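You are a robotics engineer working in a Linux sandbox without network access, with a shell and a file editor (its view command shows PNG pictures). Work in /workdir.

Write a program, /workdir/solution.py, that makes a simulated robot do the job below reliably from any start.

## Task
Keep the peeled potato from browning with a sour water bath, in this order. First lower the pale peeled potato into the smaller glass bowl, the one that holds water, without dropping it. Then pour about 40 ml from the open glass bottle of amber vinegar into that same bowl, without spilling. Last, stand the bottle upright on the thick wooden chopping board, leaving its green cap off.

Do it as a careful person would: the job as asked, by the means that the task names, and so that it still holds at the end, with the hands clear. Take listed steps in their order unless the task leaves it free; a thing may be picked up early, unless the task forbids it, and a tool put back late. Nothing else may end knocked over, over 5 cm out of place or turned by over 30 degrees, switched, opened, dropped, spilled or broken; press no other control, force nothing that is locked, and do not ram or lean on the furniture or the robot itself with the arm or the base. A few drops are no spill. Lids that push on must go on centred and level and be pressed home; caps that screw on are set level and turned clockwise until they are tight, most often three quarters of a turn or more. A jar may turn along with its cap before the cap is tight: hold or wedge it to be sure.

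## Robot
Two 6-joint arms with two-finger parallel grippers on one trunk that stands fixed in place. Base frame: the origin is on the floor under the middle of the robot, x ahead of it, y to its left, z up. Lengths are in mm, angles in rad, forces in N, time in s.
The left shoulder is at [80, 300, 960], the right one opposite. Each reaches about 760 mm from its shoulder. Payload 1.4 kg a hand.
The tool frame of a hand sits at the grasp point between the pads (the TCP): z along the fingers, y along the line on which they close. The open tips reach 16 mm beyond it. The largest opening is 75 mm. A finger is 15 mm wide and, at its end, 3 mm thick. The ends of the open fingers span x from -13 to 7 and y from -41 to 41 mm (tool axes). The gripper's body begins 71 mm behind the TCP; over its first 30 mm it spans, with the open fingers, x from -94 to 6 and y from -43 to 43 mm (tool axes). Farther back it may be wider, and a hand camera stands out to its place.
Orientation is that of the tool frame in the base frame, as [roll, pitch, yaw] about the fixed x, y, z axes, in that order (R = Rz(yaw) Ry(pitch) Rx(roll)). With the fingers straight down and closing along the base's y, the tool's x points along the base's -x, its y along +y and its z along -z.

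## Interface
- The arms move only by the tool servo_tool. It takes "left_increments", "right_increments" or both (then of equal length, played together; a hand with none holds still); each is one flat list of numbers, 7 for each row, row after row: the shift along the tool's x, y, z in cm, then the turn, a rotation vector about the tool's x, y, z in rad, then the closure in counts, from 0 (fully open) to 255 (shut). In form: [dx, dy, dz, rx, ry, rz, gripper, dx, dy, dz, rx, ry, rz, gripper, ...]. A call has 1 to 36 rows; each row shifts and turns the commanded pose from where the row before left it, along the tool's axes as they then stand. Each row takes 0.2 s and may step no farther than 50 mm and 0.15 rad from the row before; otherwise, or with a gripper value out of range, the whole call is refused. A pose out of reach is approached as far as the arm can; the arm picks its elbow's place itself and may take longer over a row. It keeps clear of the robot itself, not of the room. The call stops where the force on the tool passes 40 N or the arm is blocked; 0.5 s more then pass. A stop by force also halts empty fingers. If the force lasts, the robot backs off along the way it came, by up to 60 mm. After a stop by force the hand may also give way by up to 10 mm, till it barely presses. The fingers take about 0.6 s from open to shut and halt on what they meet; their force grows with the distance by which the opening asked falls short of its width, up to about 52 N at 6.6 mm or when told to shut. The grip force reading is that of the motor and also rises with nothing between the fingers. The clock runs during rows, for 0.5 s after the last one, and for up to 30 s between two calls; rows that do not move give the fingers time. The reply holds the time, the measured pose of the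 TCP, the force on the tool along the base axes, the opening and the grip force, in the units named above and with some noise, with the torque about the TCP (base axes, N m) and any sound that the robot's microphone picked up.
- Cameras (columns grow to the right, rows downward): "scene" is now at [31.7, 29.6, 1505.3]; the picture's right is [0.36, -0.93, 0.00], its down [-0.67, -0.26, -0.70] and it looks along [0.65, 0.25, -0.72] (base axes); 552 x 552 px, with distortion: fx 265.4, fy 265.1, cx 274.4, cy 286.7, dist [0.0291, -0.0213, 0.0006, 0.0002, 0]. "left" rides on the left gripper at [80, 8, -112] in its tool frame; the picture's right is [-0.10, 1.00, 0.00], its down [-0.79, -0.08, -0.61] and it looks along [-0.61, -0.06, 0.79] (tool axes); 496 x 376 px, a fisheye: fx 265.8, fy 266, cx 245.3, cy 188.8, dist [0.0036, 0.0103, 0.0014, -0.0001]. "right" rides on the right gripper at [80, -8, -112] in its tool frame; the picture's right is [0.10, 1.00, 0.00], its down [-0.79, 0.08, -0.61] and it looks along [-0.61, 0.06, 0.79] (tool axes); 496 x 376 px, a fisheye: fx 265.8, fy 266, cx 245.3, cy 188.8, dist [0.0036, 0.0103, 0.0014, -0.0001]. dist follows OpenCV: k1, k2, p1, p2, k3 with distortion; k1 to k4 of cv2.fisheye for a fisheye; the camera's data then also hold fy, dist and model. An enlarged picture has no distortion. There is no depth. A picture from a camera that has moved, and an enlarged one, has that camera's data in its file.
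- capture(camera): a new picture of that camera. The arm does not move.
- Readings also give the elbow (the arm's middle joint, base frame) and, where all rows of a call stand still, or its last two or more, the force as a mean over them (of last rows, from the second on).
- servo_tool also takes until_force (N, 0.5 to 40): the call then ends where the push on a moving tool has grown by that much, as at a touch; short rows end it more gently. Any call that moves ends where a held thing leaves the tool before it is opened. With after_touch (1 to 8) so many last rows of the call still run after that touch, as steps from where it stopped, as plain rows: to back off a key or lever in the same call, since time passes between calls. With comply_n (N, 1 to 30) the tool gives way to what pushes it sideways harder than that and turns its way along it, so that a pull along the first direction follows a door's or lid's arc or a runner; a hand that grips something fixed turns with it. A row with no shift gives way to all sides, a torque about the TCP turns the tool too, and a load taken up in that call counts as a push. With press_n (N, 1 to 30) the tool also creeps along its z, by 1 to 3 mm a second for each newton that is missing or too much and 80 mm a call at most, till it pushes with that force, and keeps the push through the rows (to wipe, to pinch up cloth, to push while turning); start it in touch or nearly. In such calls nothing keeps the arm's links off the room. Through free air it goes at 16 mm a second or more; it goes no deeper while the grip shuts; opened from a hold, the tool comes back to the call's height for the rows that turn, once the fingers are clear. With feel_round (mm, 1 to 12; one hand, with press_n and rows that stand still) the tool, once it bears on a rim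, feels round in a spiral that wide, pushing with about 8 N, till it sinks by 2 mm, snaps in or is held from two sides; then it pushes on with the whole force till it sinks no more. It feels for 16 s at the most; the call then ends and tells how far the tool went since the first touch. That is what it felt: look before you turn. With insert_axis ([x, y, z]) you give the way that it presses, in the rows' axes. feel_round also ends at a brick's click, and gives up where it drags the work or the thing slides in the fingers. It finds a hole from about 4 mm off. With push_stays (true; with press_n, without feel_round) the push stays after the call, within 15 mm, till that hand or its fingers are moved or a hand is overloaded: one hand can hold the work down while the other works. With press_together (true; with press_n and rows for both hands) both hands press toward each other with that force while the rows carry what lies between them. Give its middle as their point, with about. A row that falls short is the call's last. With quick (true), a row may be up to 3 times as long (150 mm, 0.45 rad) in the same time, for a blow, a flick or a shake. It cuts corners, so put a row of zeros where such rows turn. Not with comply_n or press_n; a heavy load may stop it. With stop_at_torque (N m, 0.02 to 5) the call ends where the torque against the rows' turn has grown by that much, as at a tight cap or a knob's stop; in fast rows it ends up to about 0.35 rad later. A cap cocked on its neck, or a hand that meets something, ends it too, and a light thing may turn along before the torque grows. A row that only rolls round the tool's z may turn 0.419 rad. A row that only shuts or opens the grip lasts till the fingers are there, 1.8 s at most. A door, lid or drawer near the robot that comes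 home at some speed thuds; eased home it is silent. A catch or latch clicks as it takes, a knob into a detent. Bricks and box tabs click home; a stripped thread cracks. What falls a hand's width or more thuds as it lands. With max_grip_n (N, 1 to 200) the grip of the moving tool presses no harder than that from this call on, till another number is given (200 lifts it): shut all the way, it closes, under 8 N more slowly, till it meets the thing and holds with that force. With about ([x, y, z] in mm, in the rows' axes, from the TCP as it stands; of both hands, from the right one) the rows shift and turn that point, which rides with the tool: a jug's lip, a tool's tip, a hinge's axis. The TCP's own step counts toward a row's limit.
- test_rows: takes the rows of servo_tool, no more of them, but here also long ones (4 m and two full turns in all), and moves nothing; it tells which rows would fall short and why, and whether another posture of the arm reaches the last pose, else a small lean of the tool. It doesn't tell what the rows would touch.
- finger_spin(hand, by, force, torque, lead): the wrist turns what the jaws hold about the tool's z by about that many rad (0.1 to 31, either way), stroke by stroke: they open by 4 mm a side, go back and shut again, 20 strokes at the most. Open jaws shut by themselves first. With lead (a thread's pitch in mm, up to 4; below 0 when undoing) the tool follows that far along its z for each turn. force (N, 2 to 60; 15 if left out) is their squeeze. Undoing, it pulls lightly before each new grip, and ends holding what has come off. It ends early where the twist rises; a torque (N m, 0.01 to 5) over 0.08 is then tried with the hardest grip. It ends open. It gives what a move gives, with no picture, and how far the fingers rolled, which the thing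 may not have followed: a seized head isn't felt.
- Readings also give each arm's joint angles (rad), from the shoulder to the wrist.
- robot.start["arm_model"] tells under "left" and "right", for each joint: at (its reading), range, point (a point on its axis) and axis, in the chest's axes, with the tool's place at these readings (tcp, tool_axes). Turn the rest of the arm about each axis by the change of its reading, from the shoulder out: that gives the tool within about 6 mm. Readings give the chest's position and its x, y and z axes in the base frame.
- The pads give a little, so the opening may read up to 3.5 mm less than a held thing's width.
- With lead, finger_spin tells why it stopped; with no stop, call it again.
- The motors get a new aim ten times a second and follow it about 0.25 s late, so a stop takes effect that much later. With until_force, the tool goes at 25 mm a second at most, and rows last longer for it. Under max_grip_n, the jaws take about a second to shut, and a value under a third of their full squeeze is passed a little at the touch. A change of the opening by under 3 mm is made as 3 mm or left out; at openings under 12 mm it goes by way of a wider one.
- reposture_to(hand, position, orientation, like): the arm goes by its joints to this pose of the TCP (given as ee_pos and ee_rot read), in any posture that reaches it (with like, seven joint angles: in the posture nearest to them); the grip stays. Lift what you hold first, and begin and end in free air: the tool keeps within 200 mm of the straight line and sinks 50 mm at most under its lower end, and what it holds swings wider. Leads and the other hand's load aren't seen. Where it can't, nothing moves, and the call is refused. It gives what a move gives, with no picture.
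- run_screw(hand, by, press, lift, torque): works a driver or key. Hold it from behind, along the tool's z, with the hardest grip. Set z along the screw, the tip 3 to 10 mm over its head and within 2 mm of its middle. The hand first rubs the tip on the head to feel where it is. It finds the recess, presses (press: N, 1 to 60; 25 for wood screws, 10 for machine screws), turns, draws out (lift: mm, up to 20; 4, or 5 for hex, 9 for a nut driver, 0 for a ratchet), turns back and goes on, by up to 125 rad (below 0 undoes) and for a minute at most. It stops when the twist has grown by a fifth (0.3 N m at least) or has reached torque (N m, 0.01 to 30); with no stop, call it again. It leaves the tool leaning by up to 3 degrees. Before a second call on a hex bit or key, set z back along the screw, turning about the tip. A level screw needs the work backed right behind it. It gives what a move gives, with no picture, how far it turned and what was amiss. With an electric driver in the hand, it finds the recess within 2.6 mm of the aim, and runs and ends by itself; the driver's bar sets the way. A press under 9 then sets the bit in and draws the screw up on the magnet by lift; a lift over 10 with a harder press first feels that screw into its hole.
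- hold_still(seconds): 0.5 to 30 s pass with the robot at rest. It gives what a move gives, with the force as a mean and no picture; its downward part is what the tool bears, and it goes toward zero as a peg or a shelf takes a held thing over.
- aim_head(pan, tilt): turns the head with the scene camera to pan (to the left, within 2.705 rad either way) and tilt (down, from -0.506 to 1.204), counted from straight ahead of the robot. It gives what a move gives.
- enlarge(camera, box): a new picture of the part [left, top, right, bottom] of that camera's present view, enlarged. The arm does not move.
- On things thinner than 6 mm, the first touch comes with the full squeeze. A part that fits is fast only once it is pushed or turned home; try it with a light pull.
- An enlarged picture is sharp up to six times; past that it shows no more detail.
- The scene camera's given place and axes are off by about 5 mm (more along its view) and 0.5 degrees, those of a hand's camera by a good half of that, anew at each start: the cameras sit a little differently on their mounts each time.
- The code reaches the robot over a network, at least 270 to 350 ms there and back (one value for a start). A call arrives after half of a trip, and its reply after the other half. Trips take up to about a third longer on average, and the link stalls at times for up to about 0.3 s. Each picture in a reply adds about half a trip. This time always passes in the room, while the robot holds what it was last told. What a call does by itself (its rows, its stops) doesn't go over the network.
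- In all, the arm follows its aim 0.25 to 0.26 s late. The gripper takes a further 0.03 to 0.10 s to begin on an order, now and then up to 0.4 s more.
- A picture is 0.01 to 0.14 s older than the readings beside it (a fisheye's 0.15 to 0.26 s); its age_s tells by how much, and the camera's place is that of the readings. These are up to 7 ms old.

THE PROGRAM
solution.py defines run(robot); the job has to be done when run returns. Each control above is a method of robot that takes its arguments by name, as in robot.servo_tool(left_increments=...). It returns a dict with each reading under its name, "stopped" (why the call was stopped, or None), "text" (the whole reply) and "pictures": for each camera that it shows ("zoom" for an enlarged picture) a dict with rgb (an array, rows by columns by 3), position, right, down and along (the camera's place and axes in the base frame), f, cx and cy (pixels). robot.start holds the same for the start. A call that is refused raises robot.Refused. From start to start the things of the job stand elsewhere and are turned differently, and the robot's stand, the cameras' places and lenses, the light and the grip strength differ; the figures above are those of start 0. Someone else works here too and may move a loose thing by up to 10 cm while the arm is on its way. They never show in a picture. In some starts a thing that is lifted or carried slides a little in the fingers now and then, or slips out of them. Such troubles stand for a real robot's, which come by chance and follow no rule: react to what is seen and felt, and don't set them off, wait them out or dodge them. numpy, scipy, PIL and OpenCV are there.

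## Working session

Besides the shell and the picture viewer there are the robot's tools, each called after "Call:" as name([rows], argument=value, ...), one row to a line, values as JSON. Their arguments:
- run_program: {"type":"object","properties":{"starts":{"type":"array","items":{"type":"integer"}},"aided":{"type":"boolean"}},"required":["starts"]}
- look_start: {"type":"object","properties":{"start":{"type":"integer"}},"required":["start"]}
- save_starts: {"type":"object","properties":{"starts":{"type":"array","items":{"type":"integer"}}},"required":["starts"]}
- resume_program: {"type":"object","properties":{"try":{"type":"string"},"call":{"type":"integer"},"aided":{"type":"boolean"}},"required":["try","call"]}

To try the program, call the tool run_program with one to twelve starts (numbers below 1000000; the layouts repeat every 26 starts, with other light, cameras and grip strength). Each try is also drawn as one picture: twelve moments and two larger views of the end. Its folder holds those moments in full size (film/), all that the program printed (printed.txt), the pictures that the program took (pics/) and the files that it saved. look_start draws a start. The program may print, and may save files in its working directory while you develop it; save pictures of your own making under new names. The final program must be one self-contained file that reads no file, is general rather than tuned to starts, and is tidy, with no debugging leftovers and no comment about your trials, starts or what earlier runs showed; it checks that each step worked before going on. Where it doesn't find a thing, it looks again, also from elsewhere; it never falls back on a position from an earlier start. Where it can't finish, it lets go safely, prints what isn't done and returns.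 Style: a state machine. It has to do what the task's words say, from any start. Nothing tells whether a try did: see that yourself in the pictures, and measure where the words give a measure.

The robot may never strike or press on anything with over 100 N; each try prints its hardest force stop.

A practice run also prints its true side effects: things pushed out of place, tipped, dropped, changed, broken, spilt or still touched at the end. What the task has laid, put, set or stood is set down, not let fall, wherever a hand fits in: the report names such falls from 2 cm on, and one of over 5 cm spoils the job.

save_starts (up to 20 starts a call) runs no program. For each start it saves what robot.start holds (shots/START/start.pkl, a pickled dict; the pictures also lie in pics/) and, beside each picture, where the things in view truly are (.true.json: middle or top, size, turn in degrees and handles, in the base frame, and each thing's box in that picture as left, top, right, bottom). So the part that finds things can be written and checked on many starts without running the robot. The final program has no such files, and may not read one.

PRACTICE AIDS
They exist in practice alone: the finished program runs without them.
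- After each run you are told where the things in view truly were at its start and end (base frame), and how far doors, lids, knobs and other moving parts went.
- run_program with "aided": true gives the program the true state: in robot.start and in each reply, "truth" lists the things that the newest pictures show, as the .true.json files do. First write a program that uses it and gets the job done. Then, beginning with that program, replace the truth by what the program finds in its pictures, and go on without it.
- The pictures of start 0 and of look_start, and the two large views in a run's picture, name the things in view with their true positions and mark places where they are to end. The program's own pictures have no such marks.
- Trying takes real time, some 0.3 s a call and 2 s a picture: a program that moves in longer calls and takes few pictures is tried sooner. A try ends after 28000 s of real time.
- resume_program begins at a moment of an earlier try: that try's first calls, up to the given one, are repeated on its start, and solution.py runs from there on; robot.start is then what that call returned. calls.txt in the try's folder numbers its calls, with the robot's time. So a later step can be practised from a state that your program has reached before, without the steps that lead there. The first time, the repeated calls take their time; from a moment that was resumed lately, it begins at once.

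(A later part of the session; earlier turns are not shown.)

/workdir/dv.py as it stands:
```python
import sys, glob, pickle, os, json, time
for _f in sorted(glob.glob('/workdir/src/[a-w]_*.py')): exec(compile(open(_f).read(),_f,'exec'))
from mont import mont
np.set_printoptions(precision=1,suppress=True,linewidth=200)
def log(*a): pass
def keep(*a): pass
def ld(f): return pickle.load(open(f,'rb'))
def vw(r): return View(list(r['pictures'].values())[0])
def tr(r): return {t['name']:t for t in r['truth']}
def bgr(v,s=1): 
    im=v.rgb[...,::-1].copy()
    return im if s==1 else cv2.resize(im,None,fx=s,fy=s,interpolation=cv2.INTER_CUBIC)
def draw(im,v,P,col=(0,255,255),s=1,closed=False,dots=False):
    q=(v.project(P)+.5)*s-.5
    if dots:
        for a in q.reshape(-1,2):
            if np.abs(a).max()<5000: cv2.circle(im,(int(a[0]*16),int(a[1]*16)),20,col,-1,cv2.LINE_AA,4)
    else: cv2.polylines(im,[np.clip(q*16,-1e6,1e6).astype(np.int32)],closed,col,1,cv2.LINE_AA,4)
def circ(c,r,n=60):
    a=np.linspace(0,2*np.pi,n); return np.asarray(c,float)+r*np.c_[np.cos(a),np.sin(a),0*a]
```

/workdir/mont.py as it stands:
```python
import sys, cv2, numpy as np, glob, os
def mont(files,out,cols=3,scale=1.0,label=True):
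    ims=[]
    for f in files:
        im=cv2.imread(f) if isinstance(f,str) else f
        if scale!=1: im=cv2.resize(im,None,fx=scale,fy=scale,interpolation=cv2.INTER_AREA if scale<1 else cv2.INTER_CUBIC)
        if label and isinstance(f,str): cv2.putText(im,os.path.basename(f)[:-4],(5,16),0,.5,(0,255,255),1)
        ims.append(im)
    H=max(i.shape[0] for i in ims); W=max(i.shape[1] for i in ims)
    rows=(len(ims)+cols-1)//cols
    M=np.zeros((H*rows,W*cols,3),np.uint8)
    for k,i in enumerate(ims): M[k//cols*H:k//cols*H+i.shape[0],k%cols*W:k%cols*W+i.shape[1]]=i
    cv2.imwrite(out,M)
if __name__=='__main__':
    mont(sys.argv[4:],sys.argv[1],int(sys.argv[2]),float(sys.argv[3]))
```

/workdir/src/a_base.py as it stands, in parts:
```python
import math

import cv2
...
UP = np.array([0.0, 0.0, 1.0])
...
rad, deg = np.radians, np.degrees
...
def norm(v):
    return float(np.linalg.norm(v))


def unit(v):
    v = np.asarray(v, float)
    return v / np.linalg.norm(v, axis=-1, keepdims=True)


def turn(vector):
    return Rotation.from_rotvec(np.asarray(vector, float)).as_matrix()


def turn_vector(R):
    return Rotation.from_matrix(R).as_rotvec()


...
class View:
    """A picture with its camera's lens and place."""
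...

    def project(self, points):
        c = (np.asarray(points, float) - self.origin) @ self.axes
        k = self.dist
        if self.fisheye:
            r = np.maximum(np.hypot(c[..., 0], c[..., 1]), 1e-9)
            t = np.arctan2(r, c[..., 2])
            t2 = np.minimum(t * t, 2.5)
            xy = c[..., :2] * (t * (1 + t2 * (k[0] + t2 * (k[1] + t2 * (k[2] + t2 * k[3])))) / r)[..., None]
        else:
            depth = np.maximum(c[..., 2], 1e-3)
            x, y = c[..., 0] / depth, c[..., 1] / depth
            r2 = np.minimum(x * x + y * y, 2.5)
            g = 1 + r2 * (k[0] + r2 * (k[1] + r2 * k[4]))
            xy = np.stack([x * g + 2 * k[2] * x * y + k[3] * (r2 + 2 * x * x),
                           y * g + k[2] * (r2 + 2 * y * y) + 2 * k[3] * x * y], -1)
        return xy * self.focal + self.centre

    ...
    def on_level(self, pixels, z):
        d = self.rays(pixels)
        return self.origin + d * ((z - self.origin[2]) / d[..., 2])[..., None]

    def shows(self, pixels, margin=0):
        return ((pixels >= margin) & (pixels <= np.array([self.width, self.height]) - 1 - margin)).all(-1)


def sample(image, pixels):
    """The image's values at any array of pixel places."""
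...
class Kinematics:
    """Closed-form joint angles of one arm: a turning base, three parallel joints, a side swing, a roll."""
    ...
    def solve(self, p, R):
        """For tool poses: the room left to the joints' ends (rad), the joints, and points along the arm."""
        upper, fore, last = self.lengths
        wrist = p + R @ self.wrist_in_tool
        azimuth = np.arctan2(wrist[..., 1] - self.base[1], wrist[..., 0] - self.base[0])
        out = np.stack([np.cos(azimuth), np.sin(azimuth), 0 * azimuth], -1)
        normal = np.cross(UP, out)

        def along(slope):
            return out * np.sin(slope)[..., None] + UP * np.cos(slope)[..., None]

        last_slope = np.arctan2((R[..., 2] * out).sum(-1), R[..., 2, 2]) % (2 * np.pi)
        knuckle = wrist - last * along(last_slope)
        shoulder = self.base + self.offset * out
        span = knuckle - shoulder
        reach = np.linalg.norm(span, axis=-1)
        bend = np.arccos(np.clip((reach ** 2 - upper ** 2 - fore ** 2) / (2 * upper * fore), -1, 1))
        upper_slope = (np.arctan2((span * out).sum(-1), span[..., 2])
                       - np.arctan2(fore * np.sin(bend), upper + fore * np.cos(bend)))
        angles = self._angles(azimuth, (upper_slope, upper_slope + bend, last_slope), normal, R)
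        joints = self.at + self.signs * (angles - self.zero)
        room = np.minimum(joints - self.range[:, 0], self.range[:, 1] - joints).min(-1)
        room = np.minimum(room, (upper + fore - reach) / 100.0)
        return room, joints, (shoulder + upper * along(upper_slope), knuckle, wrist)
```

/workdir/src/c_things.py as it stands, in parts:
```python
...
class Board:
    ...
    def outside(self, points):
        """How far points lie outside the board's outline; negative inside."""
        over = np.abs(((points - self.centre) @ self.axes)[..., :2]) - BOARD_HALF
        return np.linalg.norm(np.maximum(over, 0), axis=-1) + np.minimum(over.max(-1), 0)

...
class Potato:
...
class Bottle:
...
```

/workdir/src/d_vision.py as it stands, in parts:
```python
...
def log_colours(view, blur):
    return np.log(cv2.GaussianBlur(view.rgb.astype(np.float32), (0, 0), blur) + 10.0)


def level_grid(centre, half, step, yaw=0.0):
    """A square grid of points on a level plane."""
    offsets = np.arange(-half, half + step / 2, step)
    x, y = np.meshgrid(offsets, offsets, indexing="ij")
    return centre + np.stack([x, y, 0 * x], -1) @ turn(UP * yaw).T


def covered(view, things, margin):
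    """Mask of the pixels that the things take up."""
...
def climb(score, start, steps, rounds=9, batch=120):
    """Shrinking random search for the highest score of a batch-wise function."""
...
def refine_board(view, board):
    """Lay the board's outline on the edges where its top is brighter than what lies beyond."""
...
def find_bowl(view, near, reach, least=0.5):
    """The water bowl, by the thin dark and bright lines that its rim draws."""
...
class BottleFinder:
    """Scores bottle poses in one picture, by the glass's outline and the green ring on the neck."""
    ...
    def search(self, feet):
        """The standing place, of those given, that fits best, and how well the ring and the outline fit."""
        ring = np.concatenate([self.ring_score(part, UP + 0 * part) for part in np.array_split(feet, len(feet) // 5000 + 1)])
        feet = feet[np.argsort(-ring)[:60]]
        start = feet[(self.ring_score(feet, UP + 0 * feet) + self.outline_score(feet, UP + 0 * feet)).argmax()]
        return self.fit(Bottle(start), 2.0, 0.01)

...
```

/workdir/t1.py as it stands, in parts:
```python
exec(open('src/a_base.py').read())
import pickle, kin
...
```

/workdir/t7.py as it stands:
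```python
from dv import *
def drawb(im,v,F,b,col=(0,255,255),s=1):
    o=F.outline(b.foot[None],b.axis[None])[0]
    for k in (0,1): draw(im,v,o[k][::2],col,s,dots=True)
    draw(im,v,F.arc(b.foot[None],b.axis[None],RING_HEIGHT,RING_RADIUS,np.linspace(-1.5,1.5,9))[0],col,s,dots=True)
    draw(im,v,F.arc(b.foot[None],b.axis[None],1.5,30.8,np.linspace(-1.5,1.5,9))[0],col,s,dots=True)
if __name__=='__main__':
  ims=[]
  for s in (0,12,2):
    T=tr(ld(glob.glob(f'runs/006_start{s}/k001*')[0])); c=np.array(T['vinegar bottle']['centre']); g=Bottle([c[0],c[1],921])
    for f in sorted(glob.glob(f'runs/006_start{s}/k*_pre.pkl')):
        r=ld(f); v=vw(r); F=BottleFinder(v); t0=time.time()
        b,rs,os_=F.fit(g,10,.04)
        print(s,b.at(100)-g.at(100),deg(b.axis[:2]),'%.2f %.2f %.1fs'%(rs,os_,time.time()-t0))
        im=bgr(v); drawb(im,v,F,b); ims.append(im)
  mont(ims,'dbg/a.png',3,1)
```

View /workdir/dbg/a.png

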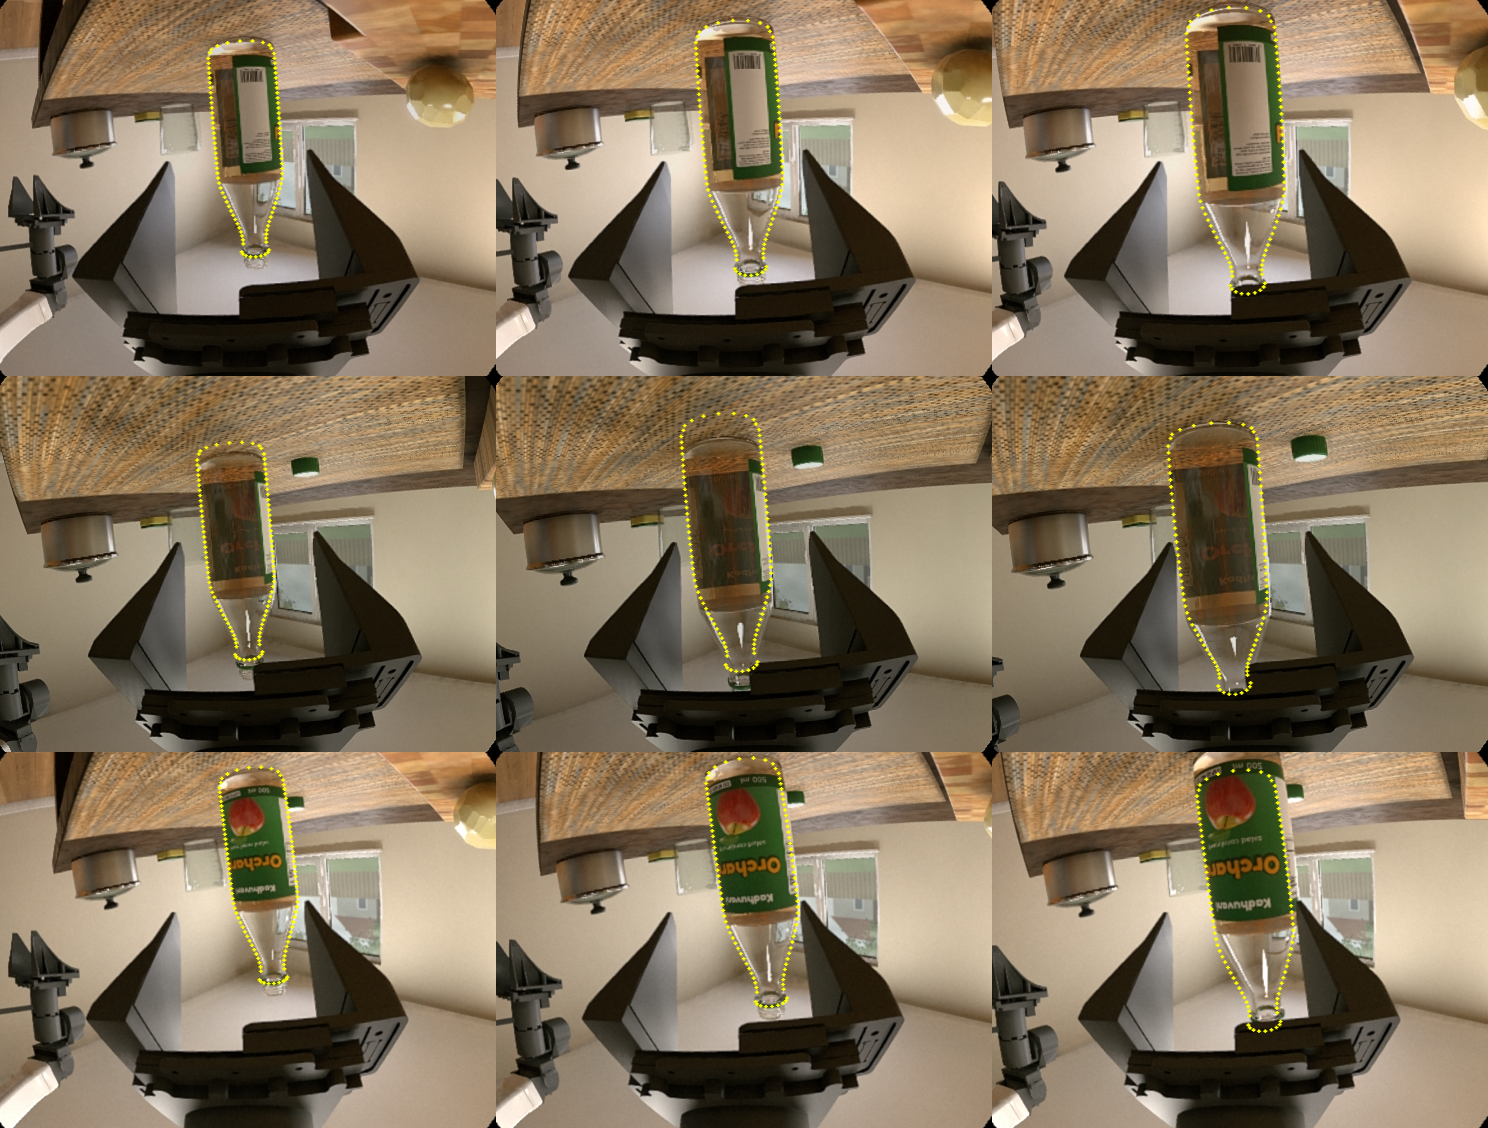

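```bash
cd /workdir; python3 - <<'E'
import re
s=open('src/a_base.py').read()
s=s.replace("return room, joints, (shoulder + upper * along(upper_slope), knuckle, wrist)\n",
'''return room, joints, (shoulder, shoulder + upper * along(upper_slope), knuckle, wrist)

    def twists(self, p, R):
        """How each joint, and a shift of the whole arm, moves (upper rows) and turns (lower rows) the tool."""
        shoulder, elbow, knuckle, wrist = self.solve(p, R)[2]
        normal = unit(np.cross(UP, wrist - self.base))
        axes = np.array([UP, normal, normal, normal, np.cross(normal, unit(wrist - knuckle)), R[:, 2]])
        points = np.array([self.base, shoulder, elbow, knuckle, wrist, wrist])
        return np.block([[np.cross(axes, p - points).T, np.eye(3)], [axes.T, np.zeros((3, 3))]])


class Offsets:
    """Kalman estimate of how far an arm truly is from its readings: an offset at each joint and at its foot."""

    def __init__(self, kinematics):
        self.kinematics = kinematics
        self.values = np.zeros(9)
        self.covariance = np.diag([0.03] * 6 + [8.0] * 3) ** 2
        self.joints = None

    def true_pose(self, p, R):
        error = self.kinematics.twists(p, R) @ self.values
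        return p + error[:3], turn(error[3:]) @ R

    def read_pose(self, p, R):
        read = (p, R)
        for _ in range(3):
            error = self.kinematics.twists(*read) @ self.values
            read = (p - error[:3], turn(-error[3:]) @ R)
        return read

    def learn(self, read, point, shift, spin, information):
        """Take in that a point riding with the hand truly lies shifted, and the hand turned, by so much more."""
        joints = self.kinematics.solve(*read)[1]
        if self.joints is not None:
            drift = min(norm(joints - self.joints), 1.5) + 0.05
            self.covariance = self.covariance + drift * np.diag([0.006] * 6 + [2.0] * 3) ** 2
        self.joints = joints
        twists = self.kinematics.twists(*read)
        twists[:3] += np.cross(twists[3:].T, point - self.true_pose(*read)[0]).T
        self.covariance = np.linalg.inv(np.linalg.inv(self.covariance) + twists.T @ information @ twists)
        self.values = self.values + self.covariance @ twists.T @ information @ np.append(shift, spin)
''')
s=s.replace('''    def project(self, points):
        c =''','''    def moved(self, pivot, shift, spin):
        """The same picture, with its camera turned about a pivot and shifted."""
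        view = copy.copy(self)
        view.origin, view.axes = pivot + shift + turn(spin) @ (self.origin - pivot), turn(spin) @ self.axes
        return view

    def project(self, points):
        c =''')
s=s.replace("import math\n","import copy\nimport math\n",1)
open('src/a_base.py','w').write(s)
E
cat > src/e_register.py <<'E'


def local_contrast(brightness, mask):
    """Fine pattern of brightness within a mask, free of the light's level."""
    weight = mask.astype(np.float32)
    values = np.log(brightness.astype(np.float32) + 8.0) * weight

    def blur(sigma):
        return cv2.GaussianBlur(values, (0, 0), sigma) / (cv2.GaussianBlur(weight, (0, 0), sigma) + 1e-4)

    return (blur(1.0) - blur(9.0)) * weight


def match_patches(expected, usable, seen, reach, half=16):
    """Pixels of the expected picture, and where their surroundings are found in the seen one."""
    padded = np.pad(seen, reach + half)
    share = ndimage.uniform_filter(usable.astype(np.float32), 2 * half + 1, mode="constant")
    places = np.argwhere(share[::12, ::12] > 0.9) * 12
    places = places[(places >= half).all(1) & (places < np.array(seen.shape) - half).all(1)]
    pairs = []
    for y, x in places[::len(places) // 200 + 1]:
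        fit = cv2.matchTemplate(padded[y:y + 2 * (reach + half) + 1, x:x + 2 * (reach + half) + 1],
                                expected[y - half:y + half + 1, x - half:x + half + 1], cv2.TM_CCOEFF_NORMED)
        j, i = np.unravel_index(fit.argmax(), fit.shape)
        if fit[j, i] > 0.5 and 0 < i < 2 * reach and 0 < j < 2 * reach:
            dx, dy = (0.5 * (a - c) / (a - 2 * b + c - 1e-9) for a, b, c in (fit[j, i - 1:i + 2], fit[j - 1:j + 2, i]))
            pairs.append((x, y, x + i - reach + dx, y + j - reach + dy))
    pairs = np.array(pairs, float).reshape(-1, 4)
    return pairs[:, :2], pairs[:, 2:]


def locate_camera(view, overview, board, things):
    """Shift and turn of a hand camera that lay the board's grain on that in the head camera's overview."""
    pixels = np.stack(np.meshgrid(np.arange(view.width), np.arange(view.height)), -1).astype(float)
    rays = view.rays(pixels) @ view.axes
    rgb = view.rgb.astype(np.float32)
    seen = local_contrast(rgb[..., 1], (rgb[..., 0] > 1.25 * rgb[..., 2] + 5) & (rgb[..., 0] > 50))
    open_wood = (~covered(overview, things, 4)).astype(np.float32)
    spread = np.array([15.0] * 3 + [0.08] * 3)
    placed = view
    for reach, tolerance in ((56, 5.0), (12, 2.5), (5, 1.5)):
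        ways = rays @ placed.axes.T
        points = placed.origin + ways * ((BOARD_TOP - placed.origin[2]) / np.minimum(ways[..., 2:], -1e-3))
        above = overview.project(points)
        usable = ((ways[..., 2] < -0.22) & (board.outside(points) < 0) & overview.shows(above)
                  & (sample(open_wood, above) > 0.5) & ~covered(placed, things, 4))
        expected = local_contrast(sample(overview.rgb[..., 1].astype(np.float32), above), usable)
        source, found = match_patches(expected, usable, seen, reach)
        if len(source) < 10:
            return None
        points, ways = placed.on_level(source, BOARD_TOP), view.rays(found) @ view.axes
        agreeing = cv2.solvePnPRansac(points, ways[:, :2] / ways[:, 2:], np.eye(3), None, iterationsCount=500,
                                      reprojectionError=tolerance / view.focal[0], flags=cv2.SOLVEPNP_AP3P)[3]
        if agreeing is None or len(agreeing) < 10:
            return None
        points, found = points[agreeing[:, 0]], found[agreeing[:, 0]]

        def misfit(x):
            moved = view.moved(view.origin, *np.split(x * spread, 2))
            return np.append((moved.project(points) - found).ravel(), x)

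        fit = least_squares(misfit, np.zeros(6), loss="soft_l1")
        shift, spin = np.split(fit.x * spread, 2)
        placed = view.moved(view.origin, shift, spin)
    log('locate', len(source), len(points), np.std(fit.fun), shift, deg(spin))  # DEV
    if len(points) < 20 or np.abs(fit.x).max() > 3.5:
        return None
    slopes = fit.jac[:-6] / spread
    covariance = 4.0 * np.linalg.inv(slopes.T @ slopes) + np.diag([1.0] * 3 + [0.004] * 3) ** 2
    return shift, spin, np.linalg.inv(covariance)
E
cat > t8.py <<'E'
from dv import *
import dv
from t7 import drawb
dv.log=print
ims=[]
def pose(r,side='left'): return np.array(r[side+'_ee_pos']),Rotation.from_euler('xyz',r[side+'_ee_rot']).as_matrix()
def corrected(r,O):
    rd=pose(r); t=O.true_pose(*rd); return vw(r).moved(rd[0],t[0]-rd[0],turn_vector(t[1]@rd[1].T))
for s in (0,12,2):
    S=ld(f'shots/{s}/start.pkl'); K=Kinematics(S['arm_model']['left'],np.array(S['chest position'])); O=Offsets(K)
    r=ld(glob.glob(f'runs/006_start{s}/k003*')[0]); sv=vw(r); r1=ld(glob.glob(f'runs/006_start{s}/k001*')[0]); T=tr(r1)
    board=refine_board(sv,Board(*T['chopping board']['centre'][:2],0)); bowl=find_bowl(sv,board.centre,60); tp=T['peeled potato']; pot=Potato(tp['centre'],rad(tp['yaw']))
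    bv=vw(ld(glob.glob(f'runs/006_start{s}/k002*')[0])); c=np.array(T['vinegar bottle']['centre'])
    g,rs,os_=BottleFinder(bv).search(level_grid(np.array([c[0],c[1],921]),40,2.).reshape(-1,3)); print('bottle',g.at(117)-c,deg(g.axis[:2]),rs,os_); g=Bottle([*g.at(117)[:2],921])
    for f in sorted(glob.glob(f'runs/006_start{s}/k*_hand.pkl')):
        hr=ld(f); v=corrected(hr,O); t0=time.time(); out=locate_camera(v,sv,board,[bowl,pot,g])
        if out: O.learn(pose(hr),v.origin,*out); print('  ',deg(O.values[:6]),O.values[6:],'%.1fs'%(time.time()-t0))
    for f in sorted(glob.glob(f'runs/006_start{s}/k*_pre.pkl')):
        v=corrected(ld(f),O); F=BottleFinder(v)
        b,rs,os_=F.fit(g,6,.025)
        print(s,b.at(100)-g.at(100),deg(b.axis[:2]),'%.2f %.2f'%(rs,os_))
        im=bgr(v); drawb(im,v,F,g,(255,0,0)); drawb(im,v,F,b); ims.append(im[:330,110:380])
mont(ims,'dbg/a.png',5,1)
E
python3 t8.py
```

```text
board [522.6 274.7   0. ] 0.47183188796043396
bowl [532.5 261.1] 0.6971666812896729 0.17505966
bottle [-2.9  0.5 -2.4] [0.1 0.6] 0.7928579449653625 0.762428879737854Traceback (most recent call last):
  File "/workdir/t8.py", line 16, in <module>
    hr=ld(f); v=corrected(hr,O); t0=time.time(); out=locate_camera(v,sv,board,[bowl,pot,g])
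                ~~~~~~~~~^^^^^^
  File "/workdir/t8.py", line 8, in corrected
    rd=pose(r); t=O.true_pose(*rd); return vw(r).moved(rd[0],t[0]-rd[0],turn_vector(t[1]@rd[1].T))
  File "/workdir/t8.py", line 6, in pose
    def pose(r,side='left'): return np.array(r[side+'_ee_pos']),Rotation.from_euler('xyz',r[side+'_ee_rot']).as_matrix()
                                             ~^^^^^^^^^^^^^^^^
KeyError: 'left_ee_pos'
```

```bash
cd /workdir; python3 -c "
from dv import *
r=ld('runs/006_start0/k004_hand.pkl'); print(r.keys(), r['text']); print({k:v for k,v in r['pictures']['left'].items() if k!='rgb'})
r=ld('runs/006_start0/k005_shape.pkl'); print(r.keys(), r['text'])
S=ld('shots/0/start.pkl'); print(S.keys())
for side in ('left','right'):
  for s in (0,1,2,12):
    S=ld(f'shots/{s}/start.pkl'); v=View(S['pictures'][side]); R=Rotation.from_euler('xyz',S[side+'_ee_rot']).as_matrix(); p=np.array(S[side+'_ee_pos'])
    np.set_printoptions(precision=3); print(side,s,R.T@(v.origin-p),(R.T@v.axes).T.ravel(),v.focal,v.centre)
"; head -20 runs/006_start0/log.txt
```

```text
dict_keys(['stopped', 'text', 'taken', 'truth', 'pictures']) taken
{'position': array([ 314. ,  238.3, 1102.2]), 'right': array([0.1, 1. , 0.1]), 'down': array([ 0.1, -0.1,  1. ]), 'along': array([ 1. , -0.1, -0.1]), 'f': 265.8, 'cx': 245.3, 'cy': 188.8, 'fy': 266.0, 'dist': array([ 0.,  0.,  0., -0.]), 'model': 'fisheye', 'age_s': 0.237}
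dict_keys(['stopped', 'text', '3.68 times; it has an f, cx and cy of its own', 'truth', 'pictures']) 3.68 times; it has an f, cx and cy of its own
dict_keys(['stopped', 'text', 'time_s', 'left_ee_pos', 'left_ee_rot', 'left_contact_force', 'left_moment', 'left_gripper_width', 'left_finger_force', 'left_joint angles', 'left_elbow', 'right_ee_pos', 'right_ee_rot', 'right_contact_force', 'right_moment', 'right_gripper_width', 'right_finger_force', 'right_joint angles', 'right_elbow', 'chest position', 'chest axes', 'head pan, tilt', 'pictures', 'arm_model'])
left 0 [  80.541    7.619 -111.727] [-0.097  0.995  0.    -0.788 -0.076 -0.61  -0.607 -0.059  0.792] [265.8 266. ] [245.3 188.8]
left 1 [  80.477    7.603 -111.4  ] [-0.099  0.995 -0.    -0.786 -0.078 -0.613 -0.61  -0.06   0.79 ] [265.8 266. ] [245.3 188.8]
left 2 [  80.456    7.901 -111.268] [-0.098  0.995  0.002 -0.787 -0.077 -0.612 -0.609 -0.061  0.791] [265.8 266. ] [245.3 188.8]
left 12 [  80.138    7.848 -111.384] [-0.098  0.995  0.001 -0.787 -0.077 -0.612 -0.609 -0.061  0.791] [265.8 266. ] [245.3 188.8]
right 0 [  79.36    -8.529 -111.816] [ 0.099  0.995  0.002 -0.788  0.08  -0.611 -0.608  0.059  0.792] [265.8 266. ] [245.3 188.8]
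right 1 [  79.605   -8.036 -111.462] [ 0.097  0.995  0.    -0.786  0.077 -0.613 -0.61   0.059  0.79 ] [265.8 266. ] [245.3 188.8]
right 2 [  79.57    -7.852 -111.668] [ 0.098  0.995  0.001 -0.788  0.078 -0.611 -0.609  0.059  0.791] [265.8 266. ] [245.3 188.8]
right 12 [  79.747   -7.332 -111.692] [ 0.097  0.995  0.001 -0.788  0.077 -0.611 -0.608  0.058  0.792] [265.8 266. ] [245.3 188.8]
move right 9 [ 268.  -478.  1059.4] err [-2.   2.  -0.6] F [0.2 0.2 0.8] w 75.0 None 2.5
move right 1 [ 270.2 -480.1 1060.3] err [ 0.2 -0.1  0.3] F [-1.5  2.  -2.8] w 75.0 None 3.6
move left 10 [ 380.4  331.  1098.8] err [ 0.4  1.  -1.2] F [-0.5 -1.6 -0.8] w 75.0 None 9.4
move left 6 [ 445.4  229.6 1080.8] err [-4.6 -0.4  0.8] F [-4.3  1.  -4.4] w 75.0 None 11.4
move left 1 [ 450.1  229.7 1080.2] err [ 0.1 -0.3  0.2] F [-3.1  0.1 -2.1] w 75.0 None 12.4
move left 18 [ 454.8  199.  1099.2] err [ 4.8 -1.  -0.8] F [ 1.6 -1.   1.1] w 75.0 None 17.8
move left 1 [ 450.6  200.7 1101.8] err [0.6 0.7 1.8] F [ 0.2 -0.6  0.1] w 75.0 None 18.9
move left 31 [ 449.6  198.8 1099.6] err [-0.4 -1.2 -0.4] F [5.1 0.3 4.9] w 75.0 None 26.8
move left 24 [ 364.    37.8 1090.5] err [ 2.   1.2 -0.5] F [ 1.3 -2.3  2.5] w 75.0 None 33.3
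move left 4 [ 376.8   22.9 1036.9] err [-0.2 -0.6  5.9] F [-2.6  0.9  0.6] w 75.0 None 34.9
move left 1 [ 376.6   23.3 1029.5] err [-0.4 -0.2 -1.5] F [-0.7 -0.5  2. ] w 75.0 None 36.0
move left 4 [ 403.6   -1.3 1026.5] err [-3.6  1.5 -4.5] F [-3.2  2.8 -2.8] w 75.0 None 38.1
move left 1 [ 408.4   -3.5 1032.8] err [ 1.2 -0.7  1.8] F [ 0.2 -1.5  0.9] w 75.0 None 39.1
move left 1 [ 428.6  -22.  1030.9] err [-1.2  0.6 -0.1] F [-6.1  4.  -2.3] w 75.0 None 40.5
```

```bash
cd /workdir; python3 - <<'E'
s=open('t8.py').read()
s=s.replace("def pose(r,side='left'): return np.array(r[side+'_ee_pos']),Rotation.from_euler('xyz',r[side+'_ee_rot']).as_matrix()",
"""def pose(r,side='left'):
    v0=View(S['pictures'][side]); R0=Rotation.from_euler('xyz',S[side+'_ee_rot']).as_matrix(); p0=np.array(S[side+'_ee_pos']); v=vw(r)
    M=v.axes@v0.axes.T; return v.origin+M@(p0-v0.origin),M@R0""")
open('t8.py','w').write(s)
E
python3 t8.py
```

```text
board [522.6 274.7   0. ] 0.47183188796043396
bowl [532.5 261.1] 0.6971666812896729 0.17505966
bottle [-2.9  0.5 -2.4] [0.1 0.6] 0.7928579449653625 0.762428879737854
locate 28 23 0.15123881573597162 [ 0.7 -5.9 -2.9] [-1.4 -0.5  1.6]
   [ 0.3  0.2 -0.1 -0.3  0.2 -1.6] [ 0.7 -2.7 -0.9] 0.4s
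locate 148 123 0.22384791269620463 [-6.5 -3.  -4.1] [-1.2 -1.3  0.4]
   [ 0.2  0.1 -0.2 -1.2  0.1 -2.1] [-4.9 -5.3 -5. ] 0.5s
locate 91 77 0.21389799477194785 [-2.7  4.  -6.8] [0.7 1.  0.2]
   [ 0.6  0.5  0.2 -0.9 -0.  -1.7] [-8.4 -3.6 -5.7] 0.4s
0 [-1.  -5.4 -7.6] [0.8 0.2] 0.35 0.71
0 [-1.5 -4.4 -7.2] [ 0.8 -0.1] 0.38 0.69
0 [-0.7 -4.1 -7.4] [0.6 0.1] 0.00 0.69
board [596.9 273.9   0. ] 0.5064372420310974
bowl [597.  267.9] 0.8900025486946106 0.16192825
bottle [11.3 -5.5  0.9] [-0.5 -0.2] 0.9117818474769592 0.7982777953147888
locate 100 91 0.1577307141180246 [ 5.5  4.3 -5. ] [1.5 4.1 0.4]
   [ 0.5  1.8  0.7  1.5 -0.3  0.4] [5.6 0.5 5.2] 0.4s
locate 175 170 0.19707552156925992 [2.6 4.2 3. ] [ 0.4 -0.   0.3]
   [ 0.8  1.4  0.8  1.7 -0.5  0.7] [9.4 1.8 5.5] 1.2s
locate 91 91 0.1424801058460565 [-0.  -8.   0.4] [-0.4  0.3 -0.4]
   [ 0.3  1.   1.1  2.1 -0.3  0.4] [12.8 -3.   5.1] 0.5s
12 [-10.2   1.3   7.6] [ 0.1 -0.4] 0.30 0.68
12 [-10.6   0.9   7.5] [ 0.5 -0.5] 0.34 0.68
12 [-8.8 -0.8  3.3] [ 1.8 -0.8] -0.00 0.69
board [588.2 228.6  -0. ] 0.49788063764572144
bowl [588.4 219.6] 0.878464937210083 0.15963143
bottle [ 0.5  5.  -1.7] [-0.5  0.5] 0.8771305084228516 0.7319128513336182
locate 97 94 0.1578743546323549 [-8.3  6.3  3.4] [-0.1 -4.1 -2.2]
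   [-0.7 -2.1 -0.4 -1.4  0.4  1.6] [-6.7  5.6 -6.5] 0.9s
locate 156 141 0.22408279665216185 [ 4.5 -3.4  1.2] [-0.7  0.8 -0.3]
   [-0.6 -1.7 -0.8 -1.5  0.9  1.6] [-7.4  2.6 -5.1] 1.3s
locate 143 132 0.1533003141978599 [-3.2 -0.2 -3.6] [0.5 0.3 0.2]
   [-0.5 -1.8 -0.5 -1.3  0.7  1.9] [-9.5  1.4 -6. ] 1.0s
2 [-0.3 -6.   3. ] [0.  0.3] 0.39 0.68
2 [-1.1 -7.2  5.4] [0.3 1. ] 0.40 0.68
2 [-1.5 -6.2 -0.8] [0.3 0.8] -0.04 0.69
```

View /workdir/dbg/a.png

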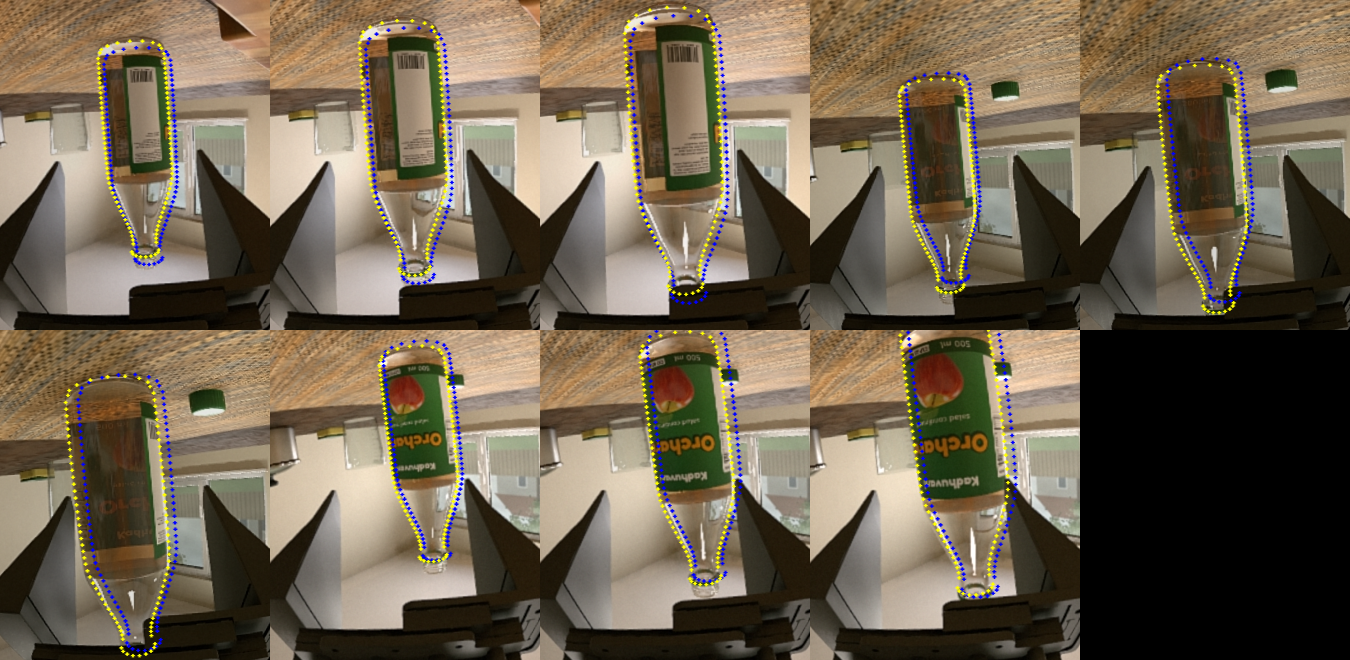

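```bash
cd /workdir; cat > t9.py <<'E'
from dv import *
S=ld('shots/0/start.pkl')
v=vw(ld('runs/006_start0/k010_pre.pkl'))
im=bgr(v)[130:376,50:440]; im=(255*(im/255.)**.6).astype(np.uint8)
im=cv2.resize(im,None,fx=3.5,fy=3.5,interpolation=cv2.INTER_CUBIC)
for x in range(60,440,20): cv2.putText(im,str(x),(int((x-50+.5)*3.5)-12,12),0,.4,(0,0,255),1); cv2.line(im,(int((x-50+.5)*3.5),14),(int((x-50+.5)*3.5),22),(0,0,255))
for y in range(140,376,20): cv2.putText(im,str(y),(0,int((y-130+.5)*3.5)+4),0,.4,(0,0,255),1)
cv2.imwrite('dbg/a.png',im)
E
python3 t9.py
```

```text
(no output)
```

View /workdir/dbg/a.png

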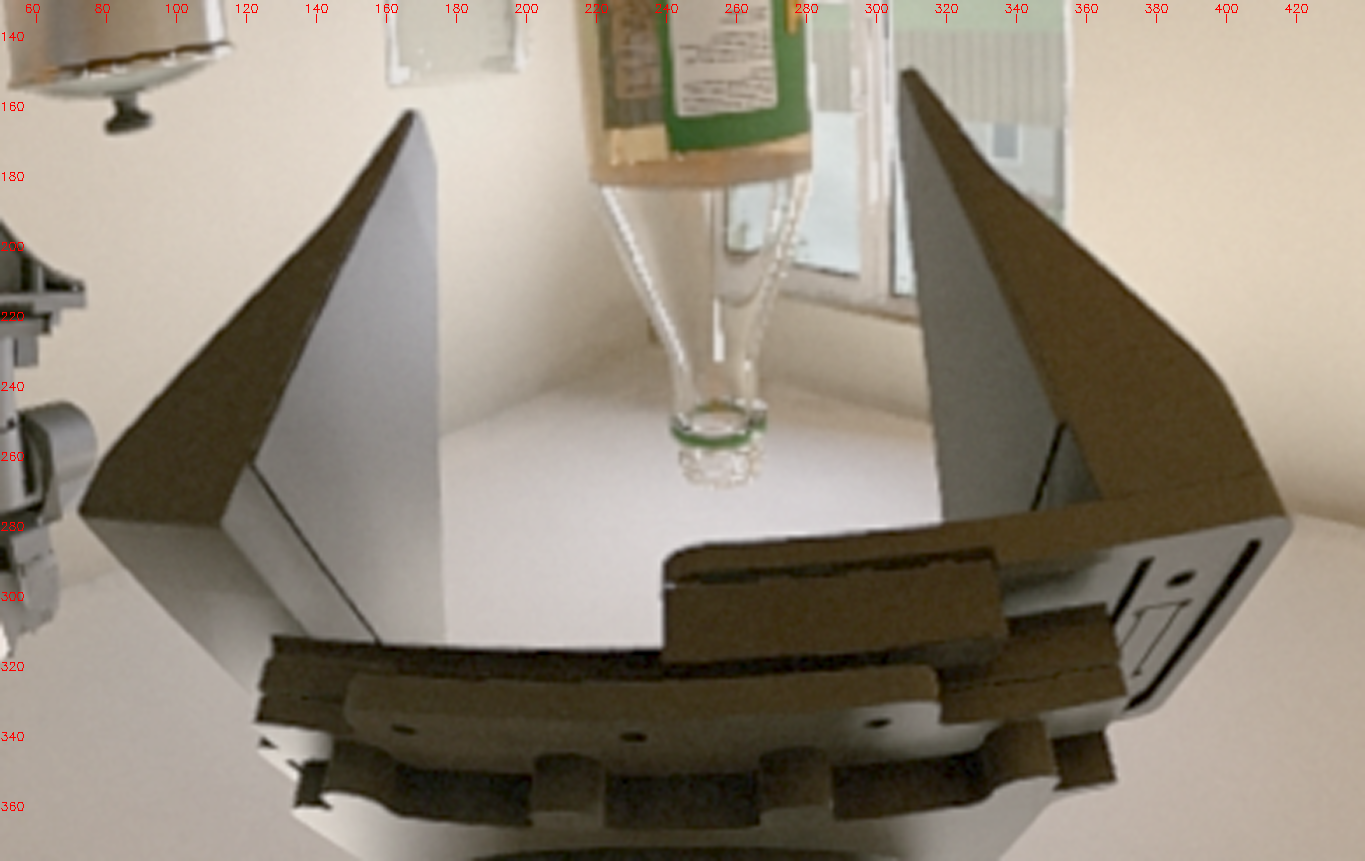

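```bash
cd /workdir; cat > t9.py <<'E'
from dv import *
S=ld('shots/0/start.pkl'); side='left'
def toolview(S,side):
    v=View(S['pictures'][side]); R=Rotation.from_euler('xyz',S[side+'_ee_rot']).as_matrix(); p=np.array(S[side+'_ee_pos'])
    v.origin=R.T@(v.origin-p); v.axes=R.T@v.axes; return v
v=toolview(S,side)
Lp=np.array([(168,161),(174,177),(122,262),(143,193),(80,261)],float); Rp=np.array([(308.5,150),(306.5,167),(354,250),(334,178),(398,239)],float)
for sh in ([0,0,0],[0,-1,0],[0,1,0]):
  w=v.moved(v.origin,np.array(sh,float),np.zeros(3))
  for a,b in zip(w.rays(Lp),w.rays(Rp)):
    m=np.array([1,-1,1]); A=np.c_[a*m,-b]; t=np.linalg.lstsq(A,w.origin-w.origin*m,rcond=None)[0]
    print(sh,(w.origin+t[0]*a),(w.origin+t[1]*b))
  for P,y in ((np.array([(168,161),(174,177),(122,262),(113,279),(177,312)],float),-37.5),(np.array([(308.5,150),(306.5,167),(354,250),(364,272),(318,278)],float),37.5)):
    d=w.rays(P); print((w.origin+d*((y-w.origin[1])/d[:,1])[:,None]).round(1).tolist())
E
python3 t9.py
```

```text
[0, 0, 0] [ 33.9 -25.5 -30.7] [ 33.6  25.5 -30.9]
[0, 0, 0] [ 26.7 -24.9 -30.7] [ 26.4  25.  -30.9]
[0, 0, 0] [ 32.5 -28.1 -75.3] [ 32.5  28.1 -75.3]
[0, 0, 0] [ 33.2 -30.1 -48.1] [ 33.3  30.1 -48.1]
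[0, 0, 0] [ 38.3 -36.  -79.9] [ 39.   36.  -79.1]
[[17.0, -37.5, -1.1], [5.9, -37.5, 0.5], [19.9, -37.5, -65.7], [21.3, -37.5, -73.2], [-36.0, -37.5, -54.8]]
[[1.9, 37.5, 23.7], [-12.7, 37.5, 27.6], [10.5, 37.5, -58.7], [12.4, 37.5, -69.1], [-54.2, 37.5, -27.5]]
[0, -1, 0] [ 40.1 -22.1 -41.3] [ 39.8  22.1 -41.5]
[0, -1, 0] [ 33.8 -21.7 -41.4] [ 33.5  21.7 -41.5]
[0, -1, 0] [ 38.8 -24.4 -80. ] [ 38.8  24.4 -80.1]
[0, -1, 0] [ 39.5 -26.1 -56.5] [ 39.5  26.1 -56.4]
[0, -1, 0] [ 43.9 -31.3 -84. ] [ 44.5  31.3 -83.3]
[[18.4, -37.5, -3.6], [7.6, -37.5, -2.0], [21.3, -37.5, -66.7], [22.6, -37.5, -74.1], [-33.4, -37.5, -56.0]]
[[-0.7, 37.5, 28.2], [-15.8, 37.5, 32.3], [8.1, 37.5, -56.9], [10.1, 37.5, -67.7], [-58.7, 37.5, -24.6]]
[0, 1, 0] [ 27.8 -28.8 -20. ] [ 27.4  28.8 -20.3]
[0, 1, 0] [ 19.6 -28.2 -20.1] [ 19.4  28.2 -20.3]
[0, 1, 0] [ 26.2 -31.8 -70.5] [ 26.2  31.8 -70.5]
[0, 1, 0] [ 27.  -34.  -39.8] [ 27.1  34.  -39.7]
[0, 1, 0] [ 32.8 -40.7 -75.7] [ 33.6  40.8 -74.8]
[[15.5, -37.5, 1.3], [4.3, -37.5, 3.0], [18.6, -37.5, -64.7], [20.0, -37.5, -72.4], [-38.6, -37.5, -53.5]]
[[4.6, 37.5, 19.2], [-9.6, 37.5, 23.0], [12.8, 37.5, -60.4], [14.7, 37.5, -70.6], [-49.6, 37.5, -30.3]]
```

```bash
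cd /workdir; cat > t9.py <<'E'
from dv import *
def toolview(S,side):
    v=View(S['pictures'][side]); R=Rotation.from_euler('xyz',S[side+'_ee_rot']).as_matrix(); p=np.array(S[side+'_ee_pos'])
    v.origin=R.T@(v.origin-p); v.axes=R.T@v.axes; return v
S=ld('shots/0/start.pkl'); v=toolview(S,'left')
w=v.moved(v.origin,np.array([0,3.5,0]),np.zeros(3))
Lp=np.array([(176.5,285),(174,177),(168,161),(122,262),(166,161),(143,193),(80,261)],float); Rp=np.array([(318,272),(306.5,167),(308.5,150),(354,250),(311.5,150),(334,178),(398,239)],float)
M=[]
for a,b in zip(w.rays(Lp),w.rays(Rp)):
    m=np.array([1,-1,1]); A=np.c_[a*m,-b]; t=np.linalg.lstsq(A,w.origin-w.origin*m,rcond=None)[0]
    print((w.origin+t[0]*a),(w.origin+t[1]*b)); M.append(((w.origin+t[0]*a)*m+w.origin+t[1]*b)/2)
M=np.array(M)
def pts(M):
    seg=[(0,1),(2,3),(4,5),(5,6)]; t=np.linspace(.08,.92,12)[:,None]
    P=np.array([M[a]+(M[b]-M[a])*t for a,b in seg]); return np.concatenate([P,P*[1,-1,1]])
def score(v,g,P,tr):
    px=v.project(P-tr[:,None,None,:]); n=unit(np.gradient(px,axis=-2))[...,::-1]*[1,-1]
    st=(sample(g,px+n)-sample(g,px-n)).reshape(len(tr),-1,4).mean(-1)
    return np.tanh(np.sqrt(np.abs(st)/.5)).mean(-1)
data=[]
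for s in range(40):
    S=ld(f'shots/{s}/start.pkl')
    for side in ('left','right'):
        v=toolview(S,side); data.append((s,side,v,log_colours(v,.8).mean(-1)))
for it in range(3):
    P=pts(M); out=[]
    for s,side,v,g in data:
        tr_=np.random.default_rng(0).normal(size=(1500,3))*5; sc=score(v,g,P,tr_)
        b,q=climb(lambda t:score(v,g,P,t),tr_[sc.argmax()],(1.5,1.5,1.5),6,60); out.append([*b,q])
    out=np.array(out); good=out[:,3]>np.percentile(out[:,3],30); print(it,out[good,:3].mean(0),out[good,:3].std(0),np.percentile(out[:,3],[0,10,30,50,90])*100)
    sel=[(d,o) for d,o,k in zip(data,out,good) if k]
    fixed=np.ones((7,3)); fixed[:4,1]=0; fixed[4:,2]=0
    def tot(T): return np.array([np.mean([score(d[2],d[3],pts(M+t.reshape(7,3)*fixed),o[None,:3])[0] for d,o in sel[::2]]) for t in T])
    b,q=climb(tot,np.zeros(21),np.full(21,.5),8,40); M=M+b.reshape(7,3)*fixed
    M=M-out[good,:3].mean(0)*[1,0,1]; print(M.round(1).tolist(),q)
print('left',out[good&(np.arange(80)%2==0),:3].mean(0),'right',out[good&(np.arange(80)%2==1),:3].mean(0))
ims=[]
for k in np.argsort(out[:,3])[[0,3,10,20,40,60]]:
    s,side,v,g=data[k]; im=bgr(v); draw(im,v,P-out[k,:3],dots=True); ims.append(im[120:330,50:450]); print(s,side,out[k]*[1,1,1,100])
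mont(ims,'dbg/a.png',3,1.1)
E
time python3 t9.py
```

```text
[-36.  -36.9 -38.6] [-34.3  37.2 -36.2]
[  2.  -36.4   6.5] [ 1.6 36.4  6.2]
[ 12.5 -37.1   6.6] [12.  37.2  6.3]
[ 10.5 -41.  -58.5] [ 10.4  41.  -58.6]
[ 11.3 -39.3   8.9] [10.6 39.3  8.5]
[ 11.5 -43.9 -18.9] [ 11.6  43.9 -18.9]
[ 19.  -52.5 -65.2] [ 20.   52.6 -64. ]
0 [ 3.3  0.8 -6.5] [2.5 1.9 2.9] [44.5 52.3 54.4 57.  67.9]
[[-38.1, 37.0, -32.1], [-2.3, 36.4, 13.1], [7.3, 37.1, 14.4], [6.4, 41.0, -51.3], [7.9, 39.3, 15.2], [7.7, 44.5, -12.4], [15.2, 54.0, -58.2]] 0.6088800430297852
1 [ 0.3  0.8 -0.3] [2.6 1.9 3.2] [49.2 55.  56.9 59.6 70.2]
[[-38.2, 37.0, -32.7], [-3.3, 36.4, 13.3], [6.8, 37.1, 14.8], [5.7, 41.0, -51.1], [7.5, 39.3, 15.5], [7.0, 44.9, -12.2], [14.3, 54.8, -57.9]] 0.6425648331642151
2 [ 0.1  0.7 -0.2] [2.6 2.  3.2] [50.8 55.4 57.3 60.2 70.9]
[[-37.9, 37.0, -33.3], [-3.5, 36.4, 13.9], [6.6, 37.1, 15.1], [5.5, 41.0, -50.7], [7.0, 39.8, 15.7], [6.9, 44.8, -12.0], [14.0, 55.1, -57.7]] 0.6280795931816101
left [-0.5  0.4  0.3] right [ 1.4  1.5 -1.3]
16 right [-5.1 -2.8  4.5 50.8]
23 right [-0.5  2.3 -1.5 54.5]
18 right [ 2.3 -0.8  2.3 55.6]
29 right [-0.1 -1.4  1.7 57.1]
7 left [-0.3 -1.8 -0.5 60.3]
37 right [ 1.4  2.7 -0.6 62.8]
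real	0m21.753s
user	0m17.698s
sys	0m2.661s
```

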